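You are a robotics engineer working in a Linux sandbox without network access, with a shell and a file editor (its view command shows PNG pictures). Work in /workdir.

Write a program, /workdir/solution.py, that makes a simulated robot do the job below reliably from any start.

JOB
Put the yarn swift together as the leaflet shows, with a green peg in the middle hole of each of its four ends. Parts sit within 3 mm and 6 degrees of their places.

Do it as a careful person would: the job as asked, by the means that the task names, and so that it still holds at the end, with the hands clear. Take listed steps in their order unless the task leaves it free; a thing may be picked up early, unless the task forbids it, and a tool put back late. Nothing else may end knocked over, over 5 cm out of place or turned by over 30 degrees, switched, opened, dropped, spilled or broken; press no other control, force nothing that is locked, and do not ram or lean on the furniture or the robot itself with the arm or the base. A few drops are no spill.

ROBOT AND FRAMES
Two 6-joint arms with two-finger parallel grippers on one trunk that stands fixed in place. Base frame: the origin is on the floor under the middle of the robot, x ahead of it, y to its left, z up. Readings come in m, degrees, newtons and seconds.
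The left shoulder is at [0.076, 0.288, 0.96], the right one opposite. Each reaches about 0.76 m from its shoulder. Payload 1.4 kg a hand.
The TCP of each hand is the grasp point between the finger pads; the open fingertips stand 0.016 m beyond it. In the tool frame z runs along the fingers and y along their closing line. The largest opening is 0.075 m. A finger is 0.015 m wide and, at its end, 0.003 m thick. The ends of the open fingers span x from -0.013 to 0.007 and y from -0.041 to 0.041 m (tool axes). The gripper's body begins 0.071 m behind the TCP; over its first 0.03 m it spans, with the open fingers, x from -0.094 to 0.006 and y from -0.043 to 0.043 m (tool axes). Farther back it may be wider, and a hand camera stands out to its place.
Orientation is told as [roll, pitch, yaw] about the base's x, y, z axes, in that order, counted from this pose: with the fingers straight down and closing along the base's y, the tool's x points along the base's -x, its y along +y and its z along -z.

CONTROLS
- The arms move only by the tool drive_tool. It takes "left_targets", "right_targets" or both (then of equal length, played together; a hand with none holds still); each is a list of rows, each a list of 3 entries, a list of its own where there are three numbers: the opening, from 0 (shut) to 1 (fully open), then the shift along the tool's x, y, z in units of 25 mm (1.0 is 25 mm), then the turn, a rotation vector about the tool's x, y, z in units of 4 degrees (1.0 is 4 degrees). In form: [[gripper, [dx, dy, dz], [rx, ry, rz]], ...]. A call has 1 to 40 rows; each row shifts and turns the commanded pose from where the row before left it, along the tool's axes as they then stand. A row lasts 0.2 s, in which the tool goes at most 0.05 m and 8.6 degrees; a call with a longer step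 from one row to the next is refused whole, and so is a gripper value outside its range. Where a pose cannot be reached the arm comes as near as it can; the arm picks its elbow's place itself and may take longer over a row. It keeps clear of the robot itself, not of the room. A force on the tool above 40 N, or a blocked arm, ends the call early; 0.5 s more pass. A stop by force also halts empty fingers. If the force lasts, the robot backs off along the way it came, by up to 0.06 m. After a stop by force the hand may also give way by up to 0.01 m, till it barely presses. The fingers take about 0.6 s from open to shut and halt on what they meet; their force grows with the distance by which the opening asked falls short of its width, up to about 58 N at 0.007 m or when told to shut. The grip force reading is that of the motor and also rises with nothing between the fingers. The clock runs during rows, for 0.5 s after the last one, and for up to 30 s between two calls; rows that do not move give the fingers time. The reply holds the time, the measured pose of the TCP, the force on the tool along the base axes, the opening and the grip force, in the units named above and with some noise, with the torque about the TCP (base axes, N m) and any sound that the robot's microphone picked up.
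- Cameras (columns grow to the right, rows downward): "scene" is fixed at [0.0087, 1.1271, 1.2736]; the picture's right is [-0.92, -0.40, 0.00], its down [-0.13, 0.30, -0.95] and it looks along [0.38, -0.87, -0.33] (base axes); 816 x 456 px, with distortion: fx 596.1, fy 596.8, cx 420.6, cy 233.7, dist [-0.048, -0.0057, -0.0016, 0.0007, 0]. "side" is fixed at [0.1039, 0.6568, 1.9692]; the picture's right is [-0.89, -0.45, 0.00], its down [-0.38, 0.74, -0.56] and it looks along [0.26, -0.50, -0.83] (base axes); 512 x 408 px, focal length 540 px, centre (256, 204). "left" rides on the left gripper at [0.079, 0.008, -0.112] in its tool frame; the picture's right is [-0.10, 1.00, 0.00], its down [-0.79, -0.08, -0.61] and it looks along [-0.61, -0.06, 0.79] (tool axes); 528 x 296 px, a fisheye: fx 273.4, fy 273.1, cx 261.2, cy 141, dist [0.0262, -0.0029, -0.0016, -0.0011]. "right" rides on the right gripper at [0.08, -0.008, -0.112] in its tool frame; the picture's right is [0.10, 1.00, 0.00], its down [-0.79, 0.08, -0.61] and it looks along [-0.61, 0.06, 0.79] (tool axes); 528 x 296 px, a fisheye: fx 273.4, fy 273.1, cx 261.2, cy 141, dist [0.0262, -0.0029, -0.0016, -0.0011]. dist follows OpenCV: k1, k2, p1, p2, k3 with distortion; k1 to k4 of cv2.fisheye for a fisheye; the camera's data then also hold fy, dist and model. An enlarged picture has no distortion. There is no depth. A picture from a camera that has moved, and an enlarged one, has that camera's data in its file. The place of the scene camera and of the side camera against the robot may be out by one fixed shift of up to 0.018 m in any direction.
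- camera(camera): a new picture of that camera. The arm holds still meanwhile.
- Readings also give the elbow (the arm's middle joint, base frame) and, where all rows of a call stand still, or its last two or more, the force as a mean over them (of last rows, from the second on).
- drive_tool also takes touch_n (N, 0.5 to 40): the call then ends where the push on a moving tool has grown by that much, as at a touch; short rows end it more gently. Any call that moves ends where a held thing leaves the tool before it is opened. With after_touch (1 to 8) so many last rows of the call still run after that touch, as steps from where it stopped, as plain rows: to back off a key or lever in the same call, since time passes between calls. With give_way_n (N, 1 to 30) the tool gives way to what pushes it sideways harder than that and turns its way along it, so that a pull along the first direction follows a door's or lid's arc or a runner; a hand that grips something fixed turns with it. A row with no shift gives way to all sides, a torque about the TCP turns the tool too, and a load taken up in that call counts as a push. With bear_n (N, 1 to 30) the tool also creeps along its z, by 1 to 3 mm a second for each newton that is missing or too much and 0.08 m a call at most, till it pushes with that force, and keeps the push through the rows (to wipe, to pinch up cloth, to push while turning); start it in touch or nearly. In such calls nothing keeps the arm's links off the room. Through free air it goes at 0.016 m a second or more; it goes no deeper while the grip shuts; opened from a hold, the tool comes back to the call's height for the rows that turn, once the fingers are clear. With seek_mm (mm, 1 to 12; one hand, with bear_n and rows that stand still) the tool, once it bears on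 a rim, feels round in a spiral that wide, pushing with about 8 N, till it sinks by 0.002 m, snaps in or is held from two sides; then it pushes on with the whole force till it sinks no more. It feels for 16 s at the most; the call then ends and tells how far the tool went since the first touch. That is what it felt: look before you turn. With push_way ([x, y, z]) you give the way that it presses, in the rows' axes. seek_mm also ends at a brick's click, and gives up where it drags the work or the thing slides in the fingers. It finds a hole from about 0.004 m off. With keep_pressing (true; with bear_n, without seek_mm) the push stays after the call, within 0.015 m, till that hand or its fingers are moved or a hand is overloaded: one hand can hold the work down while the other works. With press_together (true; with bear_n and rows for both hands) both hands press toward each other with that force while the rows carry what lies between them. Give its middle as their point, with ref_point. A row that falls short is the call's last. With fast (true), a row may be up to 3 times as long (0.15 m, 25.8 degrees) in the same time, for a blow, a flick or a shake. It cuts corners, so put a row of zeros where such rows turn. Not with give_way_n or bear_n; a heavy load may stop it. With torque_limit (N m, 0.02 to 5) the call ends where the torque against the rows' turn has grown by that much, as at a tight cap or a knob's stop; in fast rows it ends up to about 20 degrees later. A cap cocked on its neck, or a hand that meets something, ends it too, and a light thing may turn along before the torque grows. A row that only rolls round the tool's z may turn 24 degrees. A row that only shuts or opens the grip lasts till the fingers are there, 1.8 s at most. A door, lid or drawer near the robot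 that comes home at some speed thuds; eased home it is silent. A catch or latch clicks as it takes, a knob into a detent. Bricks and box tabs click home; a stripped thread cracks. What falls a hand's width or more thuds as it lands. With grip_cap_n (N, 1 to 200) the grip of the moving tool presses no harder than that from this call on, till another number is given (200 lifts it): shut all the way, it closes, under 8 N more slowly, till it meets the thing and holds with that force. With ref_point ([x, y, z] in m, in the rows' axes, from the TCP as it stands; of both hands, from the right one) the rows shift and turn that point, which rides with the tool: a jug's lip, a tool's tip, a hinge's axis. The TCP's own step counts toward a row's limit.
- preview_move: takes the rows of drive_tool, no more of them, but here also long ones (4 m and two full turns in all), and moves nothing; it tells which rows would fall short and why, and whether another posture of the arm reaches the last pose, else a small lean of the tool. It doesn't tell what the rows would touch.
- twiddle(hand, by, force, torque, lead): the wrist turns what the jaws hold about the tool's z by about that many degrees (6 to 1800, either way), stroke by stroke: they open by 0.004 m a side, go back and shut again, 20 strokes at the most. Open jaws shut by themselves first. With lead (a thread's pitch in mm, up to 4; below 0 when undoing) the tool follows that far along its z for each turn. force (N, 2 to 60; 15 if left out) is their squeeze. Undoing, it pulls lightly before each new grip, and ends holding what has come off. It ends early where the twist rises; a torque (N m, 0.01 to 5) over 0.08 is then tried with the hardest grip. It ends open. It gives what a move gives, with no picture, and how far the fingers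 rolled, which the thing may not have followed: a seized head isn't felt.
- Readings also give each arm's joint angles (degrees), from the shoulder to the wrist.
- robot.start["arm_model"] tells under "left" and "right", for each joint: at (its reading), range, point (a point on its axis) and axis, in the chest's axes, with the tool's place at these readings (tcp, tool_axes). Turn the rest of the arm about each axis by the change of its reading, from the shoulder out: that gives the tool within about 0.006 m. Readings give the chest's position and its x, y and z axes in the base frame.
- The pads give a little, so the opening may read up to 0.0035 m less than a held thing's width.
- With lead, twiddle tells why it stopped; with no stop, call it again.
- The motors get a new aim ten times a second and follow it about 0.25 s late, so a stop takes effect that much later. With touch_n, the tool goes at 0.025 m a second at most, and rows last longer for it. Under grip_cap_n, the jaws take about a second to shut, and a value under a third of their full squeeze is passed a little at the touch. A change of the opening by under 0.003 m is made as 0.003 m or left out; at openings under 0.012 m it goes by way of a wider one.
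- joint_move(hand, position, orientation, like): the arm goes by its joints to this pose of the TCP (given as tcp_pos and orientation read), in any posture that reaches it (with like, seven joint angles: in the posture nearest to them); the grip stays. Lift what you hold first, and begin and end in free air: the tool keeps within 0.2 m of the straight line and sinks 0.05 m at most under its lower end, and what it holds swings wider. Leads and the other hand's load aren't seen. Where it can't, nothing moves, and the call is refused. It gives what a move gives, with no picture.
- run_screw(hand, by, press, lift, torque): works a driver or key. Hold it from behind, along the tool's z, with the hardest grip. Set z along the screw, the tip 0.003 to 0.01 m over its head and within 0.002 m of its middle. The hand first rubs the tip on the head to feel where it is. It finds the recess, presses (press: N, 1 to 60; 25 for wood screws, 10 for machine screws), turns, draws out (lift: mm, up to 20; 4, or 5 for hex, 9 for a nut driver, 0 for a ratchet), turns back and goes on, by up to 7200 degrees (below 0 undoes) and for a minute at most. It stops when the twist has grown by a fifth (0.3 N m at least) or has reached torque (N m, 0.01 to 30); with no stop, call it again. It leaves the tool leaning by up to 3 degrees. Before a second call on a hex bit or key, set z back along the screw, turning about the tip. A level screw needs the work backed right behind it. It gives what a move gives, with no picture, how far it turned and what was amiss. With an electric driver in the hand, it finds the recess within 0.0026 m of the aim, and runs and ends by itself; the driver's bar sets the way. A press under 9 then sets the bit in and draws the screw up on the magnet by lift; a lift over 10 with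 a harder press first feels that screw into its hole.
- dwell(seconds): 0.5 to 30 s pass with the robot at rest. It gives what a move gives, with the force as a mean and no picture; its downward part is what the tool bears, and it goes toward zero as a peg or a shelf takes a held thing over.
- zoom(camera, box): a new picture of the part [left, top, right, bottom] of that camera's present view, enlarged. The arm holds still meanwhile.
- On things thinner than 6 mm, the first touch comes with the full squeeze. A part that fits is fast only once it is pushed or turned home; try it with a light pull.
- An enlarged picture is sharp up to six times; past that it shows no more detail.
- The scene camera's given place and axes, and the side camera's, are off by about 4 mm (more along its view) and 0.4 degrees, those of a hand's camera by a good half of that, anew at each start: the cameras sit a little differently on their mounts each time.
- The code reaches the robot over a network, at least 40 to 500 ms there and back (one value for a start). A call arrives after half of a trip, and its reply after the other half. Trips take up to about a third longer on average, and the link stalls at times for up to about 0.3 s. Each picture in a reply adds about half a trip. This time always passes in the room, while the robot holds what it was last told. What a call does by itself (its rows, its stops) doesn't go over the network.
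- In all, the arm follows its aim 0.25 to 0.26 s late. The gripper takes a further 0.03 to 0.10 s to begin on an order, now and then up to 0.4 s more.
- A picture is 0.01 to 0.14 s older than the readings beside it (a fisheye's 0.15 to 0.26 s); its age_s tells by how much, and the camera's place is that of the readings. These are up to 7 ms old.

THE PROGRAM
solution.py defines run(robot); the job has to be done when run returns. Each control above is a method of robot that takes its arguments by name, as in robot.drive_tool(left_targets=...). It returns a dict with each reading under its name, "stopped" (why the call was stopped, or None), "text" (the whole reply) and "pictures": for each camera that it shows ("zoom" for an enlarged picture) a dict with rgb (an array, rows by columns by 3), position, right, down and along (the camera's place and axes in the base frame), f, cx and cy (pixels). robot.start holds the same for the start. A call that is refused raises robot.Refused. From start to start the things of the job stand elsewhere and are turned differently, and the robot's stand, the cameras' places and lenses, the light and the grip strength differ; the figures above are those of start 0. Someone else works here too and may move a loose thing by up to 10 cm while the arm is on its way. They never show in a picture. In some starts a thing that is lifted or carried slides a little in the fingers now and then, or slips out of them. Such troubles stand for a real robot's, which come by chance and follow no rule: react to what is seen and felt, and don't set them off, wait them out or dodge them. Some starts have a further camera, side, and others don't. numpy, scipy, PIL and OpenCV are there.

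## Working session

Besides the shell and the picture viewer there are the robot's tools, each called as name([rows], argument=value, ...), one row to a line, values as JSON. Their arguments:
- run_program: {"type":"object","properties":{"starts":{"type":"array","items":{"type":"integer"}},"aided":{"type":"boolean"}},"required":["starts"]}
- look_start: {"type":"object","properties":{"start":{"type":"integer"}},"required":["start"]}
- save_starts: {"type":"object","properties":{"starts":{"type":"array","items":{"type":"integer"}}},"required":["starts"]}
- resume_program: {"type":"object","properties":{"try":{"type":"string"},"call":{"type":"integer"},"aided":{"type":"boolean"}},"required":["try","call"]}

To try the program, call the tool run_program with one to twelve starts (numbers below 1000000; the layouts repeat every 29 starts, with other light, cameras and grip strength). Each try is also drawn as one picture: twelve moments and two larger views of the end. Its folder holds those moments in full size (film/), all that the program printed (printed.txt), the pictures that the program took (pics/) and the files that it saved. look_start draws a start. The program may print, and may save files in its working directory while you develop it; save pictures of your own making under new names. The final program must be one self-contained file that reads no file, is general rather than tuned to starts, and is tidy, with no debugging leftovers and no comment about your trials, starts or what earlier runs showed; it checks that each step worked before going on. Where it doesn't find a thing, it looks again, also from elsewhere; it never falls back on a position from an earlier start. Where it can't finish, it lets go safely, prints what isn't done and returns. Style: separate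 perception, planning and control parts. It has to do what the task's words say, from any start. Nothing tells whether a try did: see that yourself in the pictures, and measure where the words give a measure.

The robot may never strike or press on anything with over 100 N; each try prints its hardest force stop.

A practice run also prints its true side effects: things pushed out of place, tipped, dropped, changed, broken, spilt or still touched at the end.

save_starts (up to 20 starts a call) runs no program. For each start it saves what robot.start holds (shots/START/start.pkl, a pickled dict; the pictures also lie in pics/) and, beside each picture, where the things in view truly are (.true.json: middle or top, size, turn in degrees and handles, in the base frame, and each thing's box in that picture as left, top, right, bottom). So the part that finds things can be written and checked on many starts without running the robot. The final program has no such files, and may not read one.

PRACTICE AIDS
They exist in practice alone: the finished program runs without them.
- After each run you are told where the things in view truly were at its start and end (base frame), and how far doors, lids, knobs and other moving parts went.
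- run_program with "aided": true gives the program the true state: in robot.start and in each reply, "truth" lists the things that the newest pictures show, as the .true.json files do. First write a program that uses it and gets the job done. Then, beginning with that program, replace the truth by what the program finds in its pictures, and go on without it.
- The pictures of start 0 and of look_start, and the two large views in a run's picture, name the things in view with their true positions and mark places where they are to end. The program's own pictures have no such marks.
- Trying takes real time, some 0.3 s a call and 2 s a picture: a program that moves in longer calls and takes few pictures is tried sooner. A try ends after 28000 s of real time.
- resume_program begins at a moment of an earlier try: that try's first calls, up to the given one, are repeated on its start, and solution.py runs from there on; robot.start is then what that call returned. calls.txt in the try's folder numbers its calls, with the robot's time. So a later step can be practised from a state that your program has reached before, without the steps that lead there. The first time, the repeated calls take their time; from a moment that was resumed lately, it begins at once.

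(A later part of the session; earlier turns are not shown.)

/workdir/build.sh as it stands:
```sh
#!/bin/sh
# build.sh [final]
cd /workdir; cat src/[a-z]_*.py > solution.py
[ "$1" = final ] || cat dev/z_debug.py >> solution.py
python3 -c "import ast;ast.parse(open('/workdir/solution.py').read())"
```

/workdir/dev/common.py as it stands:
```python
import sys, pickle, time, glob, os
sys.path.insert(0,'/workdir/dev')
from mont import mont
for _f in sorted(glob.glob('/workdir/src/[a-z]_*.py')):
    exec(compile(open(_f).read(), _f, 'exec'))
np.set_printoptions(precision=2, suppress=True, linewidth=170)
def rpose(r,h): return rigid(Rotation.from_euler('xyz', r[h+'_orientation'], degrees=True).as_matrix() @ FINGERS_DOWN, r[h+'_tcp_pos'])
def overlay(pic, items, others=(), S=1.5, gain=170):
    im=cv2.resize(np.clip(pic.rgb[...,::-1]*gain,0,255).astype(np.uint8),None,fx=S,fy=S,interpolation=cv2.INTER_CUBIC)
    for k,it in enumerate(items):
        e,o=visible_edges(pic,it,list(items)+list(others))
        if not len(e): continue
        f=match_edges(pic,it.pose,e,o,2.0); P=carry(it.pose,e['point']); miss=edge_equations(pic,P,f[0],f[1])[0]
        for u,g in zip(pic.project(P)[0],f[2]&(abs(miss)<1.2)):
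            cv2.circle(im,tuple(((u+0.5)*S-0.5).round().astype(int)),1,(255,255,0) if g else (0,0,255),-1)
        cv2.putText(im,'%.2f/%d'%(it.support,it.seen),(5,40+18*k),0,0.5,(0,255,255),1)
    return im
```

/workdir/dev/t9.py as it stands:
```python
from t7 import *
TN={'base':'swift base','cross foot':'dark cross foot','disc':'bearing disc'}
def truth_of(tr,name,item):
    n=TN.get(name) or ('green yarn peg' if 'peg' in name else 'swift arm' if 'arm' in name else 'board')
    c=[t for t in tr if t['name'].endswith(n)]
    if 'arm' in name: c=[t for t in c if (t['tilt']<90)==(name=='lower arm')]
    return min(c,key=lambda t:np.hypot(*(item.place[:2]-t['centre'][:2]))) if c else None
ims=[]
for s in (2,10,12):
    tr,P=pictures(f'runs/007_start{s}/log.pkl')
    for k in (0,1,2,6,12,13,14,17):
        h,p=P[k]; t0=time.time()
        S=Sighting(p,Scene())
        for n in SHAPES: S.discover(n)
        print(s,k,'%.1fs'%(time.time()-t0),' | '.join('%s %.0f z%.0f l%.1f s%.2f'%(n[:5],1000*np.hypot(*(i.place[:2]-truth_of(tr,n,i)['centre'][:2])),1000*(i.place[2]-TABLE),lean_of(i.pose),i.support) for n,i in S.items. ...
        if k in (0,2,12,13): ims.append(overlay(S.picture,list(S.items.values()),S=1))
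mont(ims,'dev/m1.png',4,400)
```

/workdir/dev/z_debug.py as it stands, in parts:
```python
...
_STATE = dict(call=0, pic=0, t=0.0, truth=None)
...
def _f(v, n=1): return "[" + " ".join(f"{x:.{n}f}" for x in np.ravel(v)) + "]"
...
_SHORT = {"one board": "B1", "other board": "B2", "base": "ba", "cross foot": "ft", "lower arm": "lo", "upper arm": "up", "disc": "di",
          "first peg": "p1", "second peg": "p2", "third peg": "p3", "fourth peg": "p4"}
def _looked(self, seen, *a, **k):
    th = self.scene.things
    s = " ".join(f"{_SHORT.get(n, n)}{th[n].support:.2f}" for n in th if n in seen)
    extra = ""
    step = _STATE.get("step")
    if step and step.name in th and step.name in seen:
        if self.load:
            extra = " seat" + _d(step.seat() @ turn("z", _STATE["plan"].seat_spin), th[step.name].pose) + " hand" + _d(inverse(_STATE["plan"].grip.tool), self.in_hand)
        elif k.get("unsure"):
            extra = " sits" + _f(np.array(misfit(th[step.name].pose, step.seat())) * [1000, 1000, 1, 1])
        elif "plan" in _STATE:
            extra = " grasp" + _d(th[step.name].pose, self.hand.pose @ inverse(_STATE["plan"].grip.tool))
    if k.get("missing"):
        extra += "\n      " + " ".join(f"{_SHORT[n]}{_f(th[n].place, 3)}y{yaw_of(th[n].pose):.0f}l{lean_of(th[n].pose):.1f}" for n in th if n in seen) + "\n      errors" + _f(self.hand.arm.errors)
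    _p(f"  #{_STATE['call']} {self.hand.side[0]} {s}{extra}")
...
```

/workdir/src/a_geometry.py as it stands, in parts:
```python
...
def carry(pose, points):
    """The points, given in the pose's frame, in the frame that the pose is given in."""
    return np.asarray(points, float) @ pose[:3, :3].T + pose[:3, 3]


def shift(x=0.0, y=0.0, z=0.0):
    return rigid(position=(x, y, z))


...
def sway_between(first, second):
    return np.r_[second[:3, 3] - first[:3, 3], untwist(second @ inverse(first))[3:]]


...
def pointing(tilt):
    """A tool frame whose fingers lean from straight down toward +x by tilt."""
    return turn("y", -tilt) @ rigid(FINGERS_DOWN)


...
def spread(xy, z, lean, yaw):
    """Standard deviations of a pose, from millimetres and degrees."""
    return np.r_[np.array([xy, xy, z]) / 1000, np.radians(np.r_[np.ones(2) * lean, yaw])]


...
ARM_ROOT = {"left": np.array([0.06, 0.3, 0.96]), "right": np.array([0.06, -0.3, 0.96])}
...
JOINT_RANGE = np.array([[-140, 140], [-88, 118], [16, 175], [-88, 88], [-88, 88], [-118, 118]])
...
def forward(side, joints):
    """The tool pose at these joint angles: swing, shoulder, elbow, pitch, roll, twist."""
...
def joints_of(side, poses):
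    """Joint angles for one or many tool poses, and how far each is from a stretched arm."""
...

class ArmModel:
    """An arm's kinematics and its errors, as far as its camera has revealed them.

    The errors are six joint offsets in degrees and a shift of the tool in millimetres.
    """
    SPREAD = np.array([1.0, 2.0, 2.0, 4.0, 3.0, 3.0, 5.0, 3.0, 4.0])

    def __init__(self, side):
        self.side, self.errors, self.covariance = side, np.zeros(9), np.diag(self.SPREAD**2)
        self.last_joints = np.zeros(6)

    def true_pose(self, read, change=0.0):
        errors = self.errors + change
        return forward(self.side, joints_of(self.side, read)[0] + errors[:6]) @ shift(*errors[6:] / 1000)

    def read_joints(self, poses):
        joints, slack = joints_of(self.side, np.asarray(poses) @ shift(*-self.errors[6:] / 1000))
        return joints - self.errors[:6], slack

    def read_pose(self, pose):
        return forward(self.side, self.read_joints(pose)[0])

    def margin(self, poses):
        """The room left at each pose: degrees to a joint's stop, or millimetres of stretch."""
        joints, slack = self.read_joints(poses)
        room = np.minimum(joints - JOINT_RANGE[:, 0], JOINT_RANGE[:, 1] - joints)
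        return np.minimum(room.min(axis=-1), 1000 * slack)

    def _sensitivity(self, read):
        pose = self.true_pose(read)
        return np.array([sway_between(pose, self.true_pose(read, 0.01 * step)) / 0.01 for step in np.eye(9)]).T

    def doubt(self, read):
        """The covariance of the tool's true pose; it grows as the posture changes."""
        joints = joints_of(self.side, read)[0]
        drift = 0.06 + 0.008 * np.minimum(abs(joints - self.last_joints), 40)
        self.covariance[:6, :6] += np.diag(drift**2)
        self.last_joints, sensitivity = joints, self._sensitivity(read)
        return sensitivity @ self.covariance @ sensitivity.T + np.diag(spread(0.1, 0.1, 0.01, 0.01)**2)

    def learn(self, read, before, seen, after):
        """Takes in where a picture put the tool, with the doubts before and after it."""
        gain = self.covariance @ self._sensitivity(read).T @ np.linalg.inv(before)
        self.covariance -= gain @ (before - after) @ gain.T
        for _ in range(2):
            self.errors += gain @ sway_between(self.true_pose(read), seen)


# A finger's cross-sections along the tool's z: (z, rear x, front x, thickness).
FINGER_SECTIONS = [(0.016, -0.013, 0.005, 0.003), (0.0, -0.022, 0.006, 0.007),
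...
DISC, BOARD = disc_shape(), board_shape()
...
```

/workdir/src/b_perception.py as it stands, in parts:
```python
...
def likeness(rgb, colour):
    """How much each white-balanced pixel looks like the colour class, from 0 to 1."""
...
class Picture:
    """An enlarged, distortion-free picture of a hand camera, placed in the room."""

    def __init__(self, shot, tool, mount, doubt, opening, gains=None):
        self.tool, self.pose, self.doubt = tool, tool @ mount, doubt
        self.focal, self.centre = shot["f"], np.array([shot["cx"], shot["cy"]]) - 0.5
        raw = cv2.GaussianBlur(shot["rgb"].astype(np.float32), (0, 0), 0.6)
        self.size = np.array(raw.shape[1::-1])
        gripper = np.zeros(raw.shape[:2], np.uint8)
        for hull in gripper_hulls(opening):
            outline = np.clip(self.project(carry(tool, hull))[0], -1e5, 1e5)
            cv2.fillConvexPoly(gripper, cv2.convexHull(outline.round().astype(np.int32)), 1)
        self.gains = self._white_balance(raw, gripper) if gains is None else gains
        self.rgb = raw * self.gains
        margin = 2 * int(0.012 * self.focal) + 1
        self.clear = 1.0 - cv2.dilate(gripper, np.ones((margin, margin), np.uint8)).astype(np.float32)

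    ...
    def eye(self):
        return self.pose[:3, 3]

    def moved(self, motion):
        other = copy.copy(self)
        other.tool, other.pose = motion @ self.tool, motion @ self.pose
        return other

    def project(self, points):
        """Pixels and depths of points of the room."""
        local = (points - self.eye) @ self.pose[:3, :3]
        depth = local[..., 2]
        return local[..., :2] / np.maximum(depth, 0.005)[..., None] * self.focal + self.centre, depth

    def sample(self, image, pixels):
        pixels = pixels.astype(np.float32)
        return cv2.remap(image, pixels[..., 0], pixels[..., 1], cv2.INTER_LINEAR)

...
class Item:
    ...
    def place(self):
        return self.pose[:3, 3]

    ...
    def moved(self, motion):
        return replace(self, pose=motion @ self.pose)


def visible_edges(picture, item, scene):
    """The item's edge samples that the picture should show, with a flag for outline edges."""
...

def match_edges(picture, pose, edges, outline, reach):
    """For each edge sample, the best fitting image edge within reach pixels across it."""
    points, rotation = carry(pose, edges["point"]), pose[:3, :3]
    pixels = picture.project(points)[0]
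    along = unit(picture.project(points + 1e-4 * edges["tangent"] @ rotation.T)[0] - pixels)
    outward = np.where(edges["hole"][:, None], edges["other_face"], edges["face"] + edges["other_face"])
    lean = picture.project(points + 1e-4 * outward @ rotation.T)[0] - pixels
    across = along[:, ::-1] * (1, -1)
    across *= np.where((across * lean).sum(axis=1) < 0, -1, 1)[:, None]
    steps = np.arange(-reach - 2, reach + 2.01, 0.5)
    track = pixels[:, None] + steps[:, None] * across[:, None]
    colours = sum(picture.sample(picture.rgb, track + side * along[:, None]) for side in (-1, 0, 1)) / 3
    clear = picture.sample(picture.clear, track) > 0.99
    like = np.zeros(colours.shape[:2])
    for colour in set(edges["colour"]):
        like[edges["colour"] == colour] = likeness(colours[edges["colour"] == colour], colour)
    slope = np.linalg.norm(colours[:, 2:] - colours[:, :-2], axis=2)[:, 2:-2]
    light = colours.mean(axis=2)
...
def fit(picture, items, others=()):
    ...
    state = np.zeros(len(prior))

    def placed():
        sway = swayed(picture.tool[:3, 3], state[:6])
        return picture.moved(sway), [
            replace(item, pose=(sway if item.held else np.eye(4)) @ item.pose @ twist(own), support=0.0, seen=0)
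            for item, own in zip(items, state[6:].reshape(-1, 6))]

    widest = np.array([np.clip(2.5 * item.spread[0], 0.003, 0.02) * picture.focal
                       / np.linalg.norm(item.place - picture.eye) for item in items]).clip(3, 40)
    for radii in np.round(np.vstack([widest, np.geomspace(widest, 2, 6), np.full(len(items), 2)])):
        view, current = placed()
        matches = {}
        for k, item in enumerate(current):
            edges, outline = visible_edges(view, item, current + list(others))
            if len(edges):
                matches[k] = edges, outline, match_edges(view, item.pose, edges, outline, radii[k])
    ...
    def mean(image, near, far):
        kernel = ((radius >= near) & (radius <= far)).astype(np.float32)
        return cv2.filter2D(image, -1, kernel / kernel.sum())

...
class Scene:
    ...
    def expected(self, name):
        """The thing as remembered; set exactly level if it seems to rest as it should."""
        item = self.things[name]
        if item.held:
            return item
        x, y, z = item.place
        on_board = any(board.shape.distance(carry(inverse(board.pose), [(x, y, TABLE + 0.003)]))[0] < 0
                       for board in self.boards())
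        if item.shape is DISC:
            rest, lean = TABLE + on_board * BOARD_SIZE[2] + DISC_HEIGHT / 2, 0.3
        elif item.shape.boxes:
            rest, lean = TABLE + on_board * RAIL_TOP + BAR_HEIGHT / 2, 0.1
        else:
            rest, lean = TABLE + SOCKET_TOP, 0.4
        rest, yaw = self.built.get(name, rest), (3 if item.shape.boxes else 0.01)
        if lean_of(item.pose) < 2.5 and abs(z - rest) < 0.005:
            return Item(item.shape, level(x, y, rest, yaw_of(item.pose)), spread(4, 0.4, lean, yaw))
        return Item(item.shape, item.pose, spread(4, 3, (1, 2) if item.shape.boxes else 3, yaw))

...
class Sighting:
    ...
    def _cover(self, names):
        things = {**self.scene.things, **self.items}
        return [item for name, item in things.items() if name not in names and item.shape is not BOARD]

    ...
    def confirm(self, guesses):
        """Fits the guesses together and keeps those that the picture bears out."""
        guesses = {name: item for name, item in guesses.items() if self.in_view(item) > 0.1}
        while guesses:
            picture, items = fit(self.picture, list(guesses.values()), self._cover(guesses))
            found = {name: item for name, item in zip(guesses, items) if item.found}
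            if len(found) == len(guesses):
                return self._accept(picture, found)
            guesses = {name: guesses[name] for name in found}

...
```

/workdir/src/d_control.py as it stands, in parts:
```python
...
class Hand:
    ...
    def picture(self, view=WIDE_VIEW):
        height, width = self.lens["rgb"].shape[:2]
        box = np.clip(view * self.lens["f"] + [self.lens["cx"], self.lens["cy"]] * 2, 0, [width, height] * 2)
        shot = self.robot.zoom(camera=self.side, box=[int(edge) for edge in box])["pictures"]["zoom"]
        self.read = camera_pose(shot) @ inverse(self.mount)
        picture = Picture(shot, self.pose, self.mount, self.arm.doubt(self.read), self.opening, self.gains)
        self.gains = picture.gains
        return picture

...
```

View /workdir/dev/m1.png

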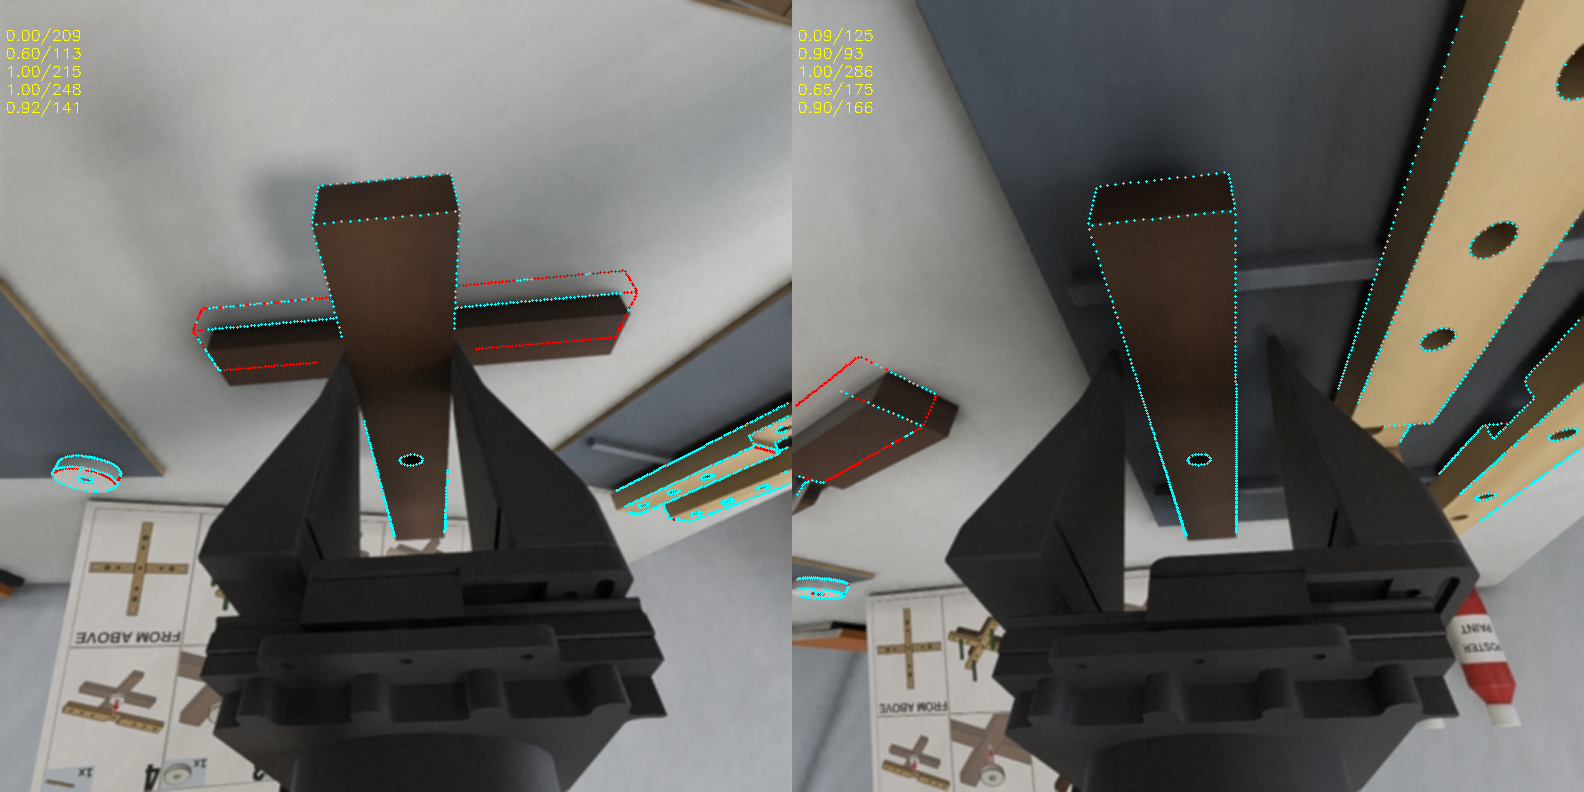

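```bash
cd /workdir; python3 - <<'E'
s=open('src/a_geometry.py').read()
old=s[s.index("class ArmModel"):s.index("# A finger's cross-sections")]
new='''class ArmModel:
    """An arm's kinematics and its errors, as far as its camera has revealed them.

    The errors are six lasting joint offsets, six that come and go with the posture (degrees),
    and a shift of the tool (millimetres).
    """
    LASTING, PASSING, SHIFT = [1.5, 2.0, 2.0, 4.0, 3.0, 3.0], 0.3, 3.0
    TIP_DOUBT = 0.006       # the readings are much truer in position than in orientation

    def __init__(self, side):
        self.side, self.errors, self.last_joints = side, np.zeros(15), np.zeros(6)
        self.covariance = np.diag(np.r_[self.LASTING, [self.PASSING] * 6, [self.SHIFT] * 3]**2)
        slope = self._sensitivity(shift(*ARM_ROOT[side] + (0.38, 0, -0.1)) @ pointing(10))[:3]
        gain = self.covariance @ slope.T @ np.linalg.inv(slope @ self.covariance @ slope.T
                                                         + self.TIP_DOUBT**2 * np.eye(3))
        self.covariance -= gain @ slope @ self.covariance

    def true_pose(self, read, change=0.0):
        errors = self.errors + change
        joints = joints_of(self.side, read)[0] + errors[:6] + errors[6:12]
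        return forward(self.side, joints) @ shift(*errors[12:] / 1000)

    def read_joints(self, poses):
        joints, slack = joints_of(self.side, np.asarray(poses) @ shift(*-self.errors[12:] / 1000))
        return joints - self.errors[:6] - self.errors[6:12], slack

    def read_pose(self, pose):
        return forward(self.side, self.read_joints(pose)[0])

    def margin(self, poses):
        """The room left at each pose: degrees to a joint's stop, or millimetres of stretch."""
        joints, slack = self.read_joints(poses)
        room = np.minimum(joints - JOINT_RANGE[:, 0], JOINT_RANGE[:, 1] - joints)
        return np.minimum(room.min(axis=-1), 1000 * slack)

    def _sensitivity(self, read):
        pose = self.true_pose(read)
        return np.array([sway_between(pose, self.true_pose(read, 0.01 * step)) / 0.01 for step in np.eye(15)]).T

    def expect(self, read):
        """The tool's likely true pose at a new reading, and the covariance of that."""
        joints = joints_of(self.side, read)[0]
        kept = np.ones(15)
        kept[6:12] = 0.95 * np.exp(-np.linalg.norm(joints - self.last_joints) / 60)
        self.errors, self.last_joints = kept * self.errors, joints
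        self.covariance = np.outer(kept, kept) * self.covariance + np.diag((1 - kept**2) * self.PASSING**2)
        slope = self._sensitivity(read)
        return self.true_pose(read), slope @ self.covariance @ slope.T + np.diag(spread(0.1, 0.1, 0.01, 0.01)**2)

    def learn(self, read, before, seen, after):
        """Takes in where a picture put the tool, with the doubts before and after it."""
        gain = self.covariance @ self._sensitivity(read).T @ np.linalg.inv(before)
        self.covariance -= gain @ (before - after) @ gain.T
        for _ in range(2):
            self.errors += gain @ sway_between(self.true_pose(read), seen)


'''
s=s.replace(old,new)
open('src/a_geometry.py','w').write(s)

s=open('src/d_control.py').read()
s=s.replace("picture = Picture(shot, self.pose, self.mount, self.arm.doubt(self.read), self.opening, self.gains)","picture = Picture(shot, self.mount, *self.arm.expect(self.read), self.opening, self.gains)")
open('src/d_control.py','w').write(s)

s=open('src/b_perception.py').read()
s=s.replace("def __init__(self, shot, tool, mount, doubt, opening, gains=None):","def __init__(self, shot, mount, tool, doubt, opening, gains=None):")
s=s.replace('''def match_edges(picture, pose, edges, outline, reach):
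    """For each edge sample, the best fitting image edge within reach pixels across it."""
    points, rotation''','''def edge_frames(picture, pose, edges):
    """Each edge sample's pixel, its direction there, and the outward direction across it."""
    points, rotation''')
s=s.replace('''    across *= np.where((across * lean).sum(axis=1) < 0, -1, 1)[:, None]
    steps =''','''    return pixels, along, across * np.where((across * lean).sum(axis=1) < 0, -1, 1)[:, None]


def slide(picture, item, scene, reach):
    """The item shifted over the table, by up to reach, to where its outline shows best."""
    edges, outline = visible_edges(picture, item, scene)
    edges = edges[(outline | edges["hole"]) & (edges["colour"] == item.shape.colour)]
    if len(edges) < 10:
        return item
    edges = edges[::1 + len(edges) // 150]
    across = edge_frames(picture, item.pose, edges)[2]
    steps = np.arange(-reach, reach + 0.001, 0.002)
    shifts = np.array(list(itertools.product(steps, steps, [0.0])))
    pixels = picture.project(carry(item.pose, edges["point"]) + shifts[:, None])[0]
    inner, outer = (picture.sample(picture.rgb, pixels + way * across) for way in (-2.5, 2.5))
    lighter = inner.mean(axis=2) - outer.mean(axis=2)
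    contrast = np.linalg.norm(inner - outer, axis=2) / (0.15 + np.minimum(inner, outer).mean(axis=2))
    kind = np.where(edges["hole"], lighter > 0, 1.3 - likeness(outer, item.shape.colour))
    score = np.sqrt(np.minimum(contrast, 0.4)) * kind * likeness(inner, item.shape.colour)
    score = (score * picture.sample(picture.clear, pixels)).mean(axis=1)
    score *= 1 - 0.15 * np.linalg.norm(shifts, axis=1) / reach
    return item.moved(shift(*shifts[score.argmax()]))


def match_edges(picture, pose, edges, outline, reach):
    """For each edge sample, the best fitting image edge within reach pixels across it."""
    pixels, along, across = edge_frames(picture, pose, edges)
    steps =''')
s=s.replace('''        while guesses:
            picture, items''','''        everything = self._cover(guesses) + list(guesses.values())
        guesses = {name: item if item.held or item.shape is BOARD else slide(self.picture, item, everything, 0.024)
                   for name, item in guesses.items()}
        while guesses:
            picture, items''')
s=s.replace("spread(4, 0.4, lean, yaw))","spread(5, 0.4, lean, yaw))").replace("spread(4, 3, (1, 2) if","spread(5, 3, (1, 2) if")
s=s.replace("np.clip(2.5 * item.spread[0], 0.003, 0.02)","np.clip(1.6 * item.spread[0], 0.004, 0.02)")
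open('src/b_perception.py','w').write(s)

s=open('dev/z_debug.py').read()
s=s.replace('''def _looked(self, seen, *a, **k):
    th = self.scene.things
    s = " ".join(f"{_SHORT.get(n, n)}{th[n].support:.2f}" for n in th if n in seen)
''','''_TRUE = {"base": "swift base", "cross foot": "dark cross foot", "disc": "bearing disc", "lower arm": "swift arm", "upper arm": "swift arm"}
def _off(name, item):
    c = [t["centre"][:2] for t in _STATE["last"].get("truth") or [] if t["name"].endswith(_TRUE.get(name) or ("yarn peg" if "peg" in name else "board"))]
    return min((item.place[:2] - np.array(x) for x in c), key=np.linalg.norm) * 1000 if c else None
def _looked(self, seen, *a, **k):
    th = self.scene.things
    s = " ".join(f"{_SHORT.get(n, n)}{min(99, th[n].support * 100):.0f}" for n in th if n in seen)
    offs = [o for o in (_off(n, th[n]) for n in seen) if o is not None]
    if offs: s += " W" + _f(np.median(offs, axis=0), 0)
''')
open('dev/z_debug.py','w').write(s)
E
sed -i 's/Picture(l\[.pic.\],arm.true_pose(read),mount,arm.doubt(read),0.075)/Picture(l["pic"],mount,*arm.expect(read),0.075)/' dev/t7.py; python3 dev/t9.py | cut -c1-200 | awk 'NR%2==1'; ./build.sh
```

```text
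2 0 2.1s one b 7 z5 l0.5 s0.84 | cross 8 z19 l1.0 s0.99 | lower 7 z22 l0.4 s1.00 | upper 73 z13 l2.8 s0.97
2 2 2.3s one b 14 z7 l0.4 s0.80 | cross 216 z24 l0.4 s0.56 | lower 15 z19 l1.3 s0.99 | upper 13 z20 l1.0 s1.00 | disc 34 z8 l1.2 s0.70
2 12 2.0s one b 2 z13 l0.7 s1.00 | base 1 z14 l0.3 s0.82 | first 5 z27 l0.1 s1.00 | secon 8 z24 l0.3 s1.00 | third 5 z23 l0.8 s0.97 | fourt 8 z23 l0.5 s0.78 | disc 7 z11 l2.0 s0.76
2 14 1.9s one b 7 z10 l0.5 s0.96 | base 10 z20 l1.7 s0.58 | cross 305 z18 l0.4 s0.64 | first 10 z25 l0.8 s1.00 | secon 13 z23 l1.0 s1.00 | third 14 z24 l0.5 s0.99
10 0 2.1s one b 6 z5 l0.3 s0.84 | base 13 z9 l0.9 s0.89 | cross 7 z21 l0.3 s0.97 | lower 5 z23 l0.3 s1.00 | upper 3 z21 l0.2 s0.76
10 2 2.1s base 18 z13 l2.0 s0.89 | cross 270 z9 l1.2 s0.75 | lower 8 z25 l1.0 s0.99 | upper 9 z23 l0.4 s1.00 | disc 67 z10 l10.9 s0.79
10 12 1.7s one b 9 z13 l0.4 s0.95 | base 21 z13 l0.1 s0.94 | first 8 z23 l0.0 s0.99 | secon 3 z28 l0.2 s0.99 | third 10 z24 l0.2 s0.94 | fourt 6 z22 l0.3 s0.86 | disc 15 z9 l1.1 s0.75
10 14 1.8s one b 13 z11 l0.4 s0.96 | base 10 z11 l0.2 s0.91 | first 10 z24 l0.6 s1.00 | secon 7 z24 l0.7 s0.98 | third 4 z23 l0.6 s0.94 | disc 14 z9 l1.5 s0.74
12 0 2.2s one b 6 z6 l0.5 s0.84 | base 19 z5 l0.7 s0.93 | cross 11 z18 l1.2 s0.99 | lower 8 z20 l0.5 s0.99 | upper 7 z18 l1.0 s0.85 | disc 31 z9 l1.1 s1.00
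12 2 2.2s one b 9 z5 l0.2 s0.75 | base 18 z6 l0.2 s0.91 | lower 10 z21 l0.3 s0.99 | upper 7 z22 l0.2 s0.99
12 12 1.9s one b 13 z12 l0.3 s0.73 | base 5 z15 l1.2 s0.83 | first 8 z25 l0.6 s1.00 | secon 4 z24 l0.3 s0.95 | third 9 z25 l0.9 s0.92 | fourt 2 z23 l0.2 s0.88 | disc 8 z9 l1.5 s0.76
12 14 1.8s one b 15 z12 l0.2 s0.89 | first 6 z25 l0.5 s1.00 | secon 14 z24 l0.7 s0.90 | third 11 z23 l0.3 s0.90 | disc 20 z9 l2.1 s0.88
```

run_program(starts=[0], aided=true)

```text
start 0: the program ran to its end; ended at 182 s after 120 calls; force stops 0; side effects: none; picture: runs/011_start0/film.png
truly, at the start (base frame, m): swift base middle [0.494, -0.008, 0.77], turned -12.0 degrees; dark cross foot middle [0.486, 0.196, 0.763], turned -14.0 degrees; bearing disc middle [0.653, -0.287, 0.752], turned -36.0 degrees; swift arm middle [0.505, 0.273, 0.763], turned -14.0 degrees; swift arm middle [0.524, 0.351, 0.763], turned -14.0 degrees; green yarn peg middle [0.411, -0.324, 0.798], turned -84.0 degrees; green yarn peg middle [0.421, -0.423, 0.798], turned -84.0 degrees; green yarn peg middle [0.51, -0.313, 0.798], turned -84.0 degrees; green yarn peg middle [0.521, -0.412, 0.798], turned -84.0 degrees; closet door middle [0.377, -0.766, 1.056], slid to 0.88 (shut 0.0, open 0.88); swift bar board middle [0.505, 0.273, 0.747], turned -104.0 degrees; swift peg board middle [0.516, -0.373, 0.752], turned -84.0 degrees
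truly, at the end (base frame, m): swift base middle [0.459, -0.029, 0.77], turned -2.0 degrees; dark cross foot middle [0.459, -0.029, 0.749], turned -92.0 degrees; bearing disc middle [0.653, -0.287, 0.752], turned -36.0 degrees; swift arm middle [0.505, 0.273, 0.763], turned -14.0 degrees; swift arm middle [0.524, 0.351, 0.763], turned -14.0 degrees; green yarn peg middle [0.411, -0.324, 0.798], turned -84.0 degrees; green yarn peg middle [0.421, -0.423, 0.798], turned -84.0 degrees; green yarn peg middle [0.51, -0.313, 0.798], turned -84.0 degrees; green yarn peg middle [0.521, -0.412, 0.798], turned -84.0 degrees; swift bar board middle [0.505, 0.273, 0.747], turned -104.0 degrees; swift peg board middle [0.516, -0.373, 0.752], turned -84.0 degrees
truly, parts that move: closet door slides from 0 (shut) to 880 (open) mm: 880 at the start, 880 to 880 on the way, 880 at the end
Trying again: the disc was not where it had been.
Trying again: the disc was not where it had been.
Trying again: the disc was not where it had been.
Trying again: the disc was not where it had been.
Trying again: the disc was not where it had been.
Trying again: the disc was not where it had been.
Not finished: the disc does not sit in its place.
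```

```bash
cd /workdir; cat $(ls -d runs/*_start0 | tail -1)/trace.txt | grep -v -E "nudge|jaw" | cut -c1-180 | head -150
```

```text
  #3 r B190 ba81 p197 p284 p392 di90 W[0 -3]
      B1[0.512 -0.376 0.749]y5l0.2 ba[0.504 -0.007 0.749]y-13l0.0 p1[0.511 -0.317 0.764]y-0l0.1 p2[0.419 -0.425 0.764]y-0l0.1 p3[0.411 -0.325 0.764]y-0l0.1 di[0.655 -0.294 0.752]y-
      errors[0.1 -1.8 -0.0 -0.1 -0.8 0.2 -0.0 -0.2 -0.1 -0.0 -0.0 0.0 2.2 -0.1 -0.3]
  #6 l ba95 di80 B263 ft96 lo99 up87 W[2 6]
      ba[0.505 -0.005 0.749]y-10l0.0 di[0.674 -0.283 0.752]y-0l0.1 B2[0.503 0.280 0.746]y-12l0.5 ft[0.490 0.201 0.763]y-12l0.0 lo[0.506 0.280 0.763]y-12l0.0 up[0.522 0.358 0.763]y-
      errors[-0.0 1.5 -0.4 0.8 0.3 0.4 0.0 0.1 0.1 0.0 0.0 0.0 -1.9 -0.1 0.0]
  #9 r ba91 p188 di69 ft74 lo58 up77 W[6 -1]
      ba[0.498 -0.010 0.749]y-13l0.0 p1[0.507 -0.317 0.764]y-0l0.2 di[0.652 -0.294 0.751]y0l0.5 ft[0.494 0.196 0.763]y-15l0.0 lo[0.514 0.273 0.763]y-15l0.0 up[0.535 0.351 0.763]y-1
      errors[0.8 -0.6 -0.7 -0.4 -1.4 -0.4 0.2 0.2 -0.0 -0.2 -0.2 0.1 2.8 -0.2 -0.7]
  #12 l ba87 p199 p298 p399 ft94 lo99 up98 p497 W[8 -8]
      ba[0.497 -0.012 0.749]y-10l0.0 p1[0.523 -0.324 0.764]y-0l0.0 p2[0.437 -0.442 0.764]y-0l0.2 p3[0.423 -0.338 0.764]y-0l0.3 ft[0.483 0.193 0.763]y-12l0.0 lo[0.500 0.271 0.763]y-
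      errors[-0.3 1.3 -0.3 1.0 0.7 0.5 -0.1 0.0 0.0 0.0 0.2 -0.1 -2.3 -0.3 0.1]
STEP base seat [0.450 -0.030 0.749] yaw 0
TAKE base #12 t=26.0 left tilt 15 x-45 spins 0 0 cost 1 at [0.497 -0.012 0.749]
  #15 l ba98 di79 ft99 W[-5 -5] grasp[7.0 0.8 68.7][0.2 0.0 -0.2]
  #17 l ba83 ft99 W[-11 -4] grasp[2.7 0.0 28.5][0.3 0.2 -0.3]
  #19 l ba81 W[-8 -3] grasp[-0.6 0.5 1.4][0.1 0.2 0.1]
  #22 l ba87 di99 ft98 W[-7 -3] seat[32.6 23.4 30.7][0.9 1.3 -10.1] hand[0.3 1.2 -0.9][0.1 -0.0 -0.6]
  #24 l ba86 ft93 lo95 W[-10 -0] seat[-5.2 4.2 21.5][0.7 1.2 -0.3] hand[0.3 1.3 -0.7][0.1 -0.1 -0.6]
  #26 l ba81 ft96 W[-10 -2] seat[0.8 -1.3 6.7][-0.0 -0.3 0.3] hand[0.3 1.2 -0.8][0.1 0.0 -0.6]
  #28 l ba83 ft96 W[-10 -2] seat[0.8 -1.1 2.1][-0.4 -0.5 0.3] hand[0.3 1.2 -0.7][0.1 0.0 -0.6]
  #30 l ba82 ft93 W[-11 -2] seat[0.8 -1.7 1.5][-0.4 -0.4 0.1] hand[0.3 1.2 -0.7][0.1 -0.0 -0.6]
  #34 l ba83 ft99 lo98 W[-13 -1] sits[2.0 3.0 0.4 0.0]
STEP cross foot seat [0.452 -0.032 0.749] yaw 90
TAKE cross foot #34 t=54.5 left tilt 15 x-65 spins 0 180 cost 5 at [0.473 0.195 0.763]
  #37 l ba86 di95 ft97 lo97 up98 W[-3 1] grasp[-8.0 -3.5 64.2][-0.2 -0.3 0.4]
  #39 l ba92 di90 ft97 lo95 up95 W[-4 0] grasp[-0.6 0.2 30.7][-0.1 -0.3 -0.0]
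  #41 l ba84 ft97 lo64 up90 W[-6 1] grasp[2.5 0.1 3.5][-0.0 -0.4 0.0]
  #43 l ba80 di56 ft99 lo64 up92 W[-4 0] grasp[-0.4 0.2 -0.5][-0.0 0.0 -0.0]
  #46 l ba91 di65 ft99 lo95 up97 W[-3 -0] seat[-231.4 12.5 45.4][-0.9 0.8 77.6] hand[1.9 0.8 1.8][-0.1 -0.6 -0.7]
  #48 l ba98 ft99 W[-9 -9] seat[-7.7 15.5 81.4][-0.3 1.1 0.4] hand[2.0 0.9 1.8][-0.1 -0.4 -0.7]
  #50 l ba98 ft99 W[-10 -9] seat[-1.0 -2.3 51.5][-0.8 1.0 -0.4] hand[2.0 0.9 1.9][-0.2 -0.5 -0.6]
  #52 l ba98 ft99 W[-9 -7] seat[1.7 -1.5 57.2][0.1 -0.1 -0.5] hand[2.0 0.9 1.8][-0.1 -0.4 -0.6]
  #54 l ba99 ft99 W[-9 -7] seat[1.6 -1.1 56.8][0.1 -0.0 -0.1] hand[2.0 0.9 1.8][-0.1 -0.4 -0.6]
  #56 l ba99 ft99 W[-9 -7] seat[0.2 -0.0 56.9][0.2 -0.0 0.1] hand[2.0 0.9 1.9][-0.1 -0.4 -0.6]
  #58 l ba98 ft99 W[-9 -7] seat[0.5 1.1 47.0][0.2 -0.3 0.0] hand[2.0 0.9 1.8][-0.1 -0.4 -0.6]
  #60 l ba95 ft99 W[-8 -8] seat[0.6 0.6 27.4][0.2 0.1 0.6] hand[1.9 0.9 1.5][-0.2 -0.3 -0.6]
  #62 l ba98 ft98 W[-8 -8] seat[0.1 0.2 10.0][0.3 -0.0 0.2] hand[1.9 0.9 1.6][-0.1 -0.3 -0.6]
  #64 l ba97 ft99 W[-8 -8] seat[-0.0 0.1 1.3][0.4 0.1 0.2] hand[1.9 0.9 1.6][-0.1 -0.2 -0.6]
  #68 l ba95 ft93 W[-8 -8] sits[0.1 0.1 0.6 0.1]
STEP disc seat [0.451 -0.037 0.764] yaw -0
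TAKE disc #68 t=96.6 right tilt 42 x-10 spins 345 45 cost 29 at [0.690 -0.314 0.746]
  #72 r 
SEARCH disc
  #74 r p190 di73 W[10 6] grasp[-119.0 -25.3 167.6][0.1 11.6 -1.5]
      p1[0.519 -0.305 0.764]y-0l0.2 di[0.664 -0.283 0.752]y-0l0.1
      errors[1.1 0.1 -1.7 -0.3 -1.5 -0.6 0.1 0.2 -0.1 -0.3 -0.1 0.0 4.7 -0.5 0.6]
TAKE disc #74 t=113.3 right tilt 42 x-10 spins 345 45 cost 27 at [0.664 -0.283 0.752]
  #77 r di75 W[11 11] grasp[0.4 -8.9 61.3][-0.5 0.6 0.3]
  #79 r di59 W[11 10] grasp[2.5 1.3 26.2][-0.0 -0.2 0.1]
  #81 r 
SEARCH disc
  #83 r ba99 p191 di76 W[7 6] grasp[-109.8 4.0 194.0][-0.2 21.6 2.2]
      ba[0.470 -0.022 0.749]y-3l0.0 p1[0.516 -0.307 0.764]y-0l0.1 di[0.660 -0.284 0.752]y-0l0.0
      errors[0.7 0.2 -1.8 -0.3 -1.2 0.2 0.0 0.2 -0.1 -0.3 0.1 0.1 4.1 0.5 1.3]
TAKE disc #83 t=126.7 right tilt 35 x-9 spins 345 45 cost 25 at [0.660 -0.284 0.752]
  #86 r di78 W[10 8] grasp[-1.5 -8.3 60.6][-0.3 0.2 0.0]
  #88 r di75 W[10 9] grasp[0.3 0.3 27.6][-0.2 -0.2 0.2]
  #90 r 
SEARCH disc
  #92 r ba99 p194 di76 W[7 5] grasp[-111.2 2.5 191.3][0.0 15.1 2.0]
      ba[0.471 -0.022 0.749]y-3l0.0 p1[0.516 -0.308 0.764]y-0l0.1 di[0.660 -0.284 0.752]y0l0.0
      errors[0.6 0.3 -1.8 -0.3 -1.0 0.4 0.0 0.2 -0.1 -0.2 0.1 -0.0 3.9 1.0 1.5]
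TAKE disc #92 t=139.5 right tilt 35 x-9 spins 345 45 cost 25 at [0.660 -0.284 0.752]
  #95 r di76 W[10 8] grasp[-2.1 -6.6 65.9][-0.1 -0.1 -0.1]
  #97 r di70 W[10 8] grasp[-0.4 -0.4 23.5][-0.2 0.1 0.0]
  #99 r 
SEARCH disc
  #101 r ba99 p191 di78 W[8 5] grasp[-111.5 3.0 194.6][-0.2 14.9 1.9]
      ba[0.471 -0.022 0.749]y-3l0.0 p1[0.517 -0.308 0.764]y-0l0.0 di[0.661 -0.284 0.752]y0l0.0
      errors[0.5 0.3 -1.8 -0.4 -0.9 0.6 0.0 0.1 -0.1 -0.2 0.1 -0.0 3.4 1.5 1.6]
TAKE disc #101 t=152.3 right tilt 35 x-9 spins 345 45 cost 25 at [0.661 -0.284 0.752]
  #104 r di77 W[11 7] grasp[-1.7 -5.5 63.7][-0.4 0.2 0.1]
  #106 r di70 W[11 7] grasp[-0.1 -1.0 23.7][-0.1 -0.0 0.1]
  #108 r 
SEARCH disc
  #110 r ba96 p194 di81 W[8 5] grasp[-110.5 1.0 190.7][-0.0 15.2 1.7]
      ba[0.471 -0.022 0.749]y-3l0.0 p1[0.517 -0.308 0.764]y-0l0.1 di[0.661 -0.284 0.752]y0l0.0
      errors[0.4 0.3 -1.7 -0.4 -0.9 0.7 0.0 0.1 -0.1 -0.2 0.1 -0.0 3.0 1.8 1.7]
TAKE disc #110 t=164.8 right tilt 35 x-9 spins 345 45 cost 25 at [0.661 -0.284 0.752]
  #113 r di77 W[12 7] grasp[-4.2 -7.2 64.3][-0.2 0.5 -0.1]
  #115 r di69 W[12 7] grasp[2.8 1.3 22.8][-0.0 -0.6 0.1]
  #117 r 
SEARCH disc
  #119 r ba96 p194 di75 W[9 5] grasp[-110.5 2.5 193.3][-0.2 14.9 1.5]
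      ba[0.472 -0.022 0.749]y-3l0.0 p1[0.518 -0.308 0.764]y-0l0.1 di[0.662 -0.284 0.752]y-0l0.0
      errors[0.4 0.3 -1.7 -0.5 -0.8 0.8 0.0 0.1 -0.1 -0.2 0.1 -0.0 2.8 2.2 1.8]
END real 184s cpu 17s calls 120
```

```bash
cd /workdir; python3 dev/replay.py 0 88 90 | tail -3
```

```text
Trying again: the disc was not where it had been.
88 [['0.75/113/m70']]
90 [['0.15/113/m-130']]
```

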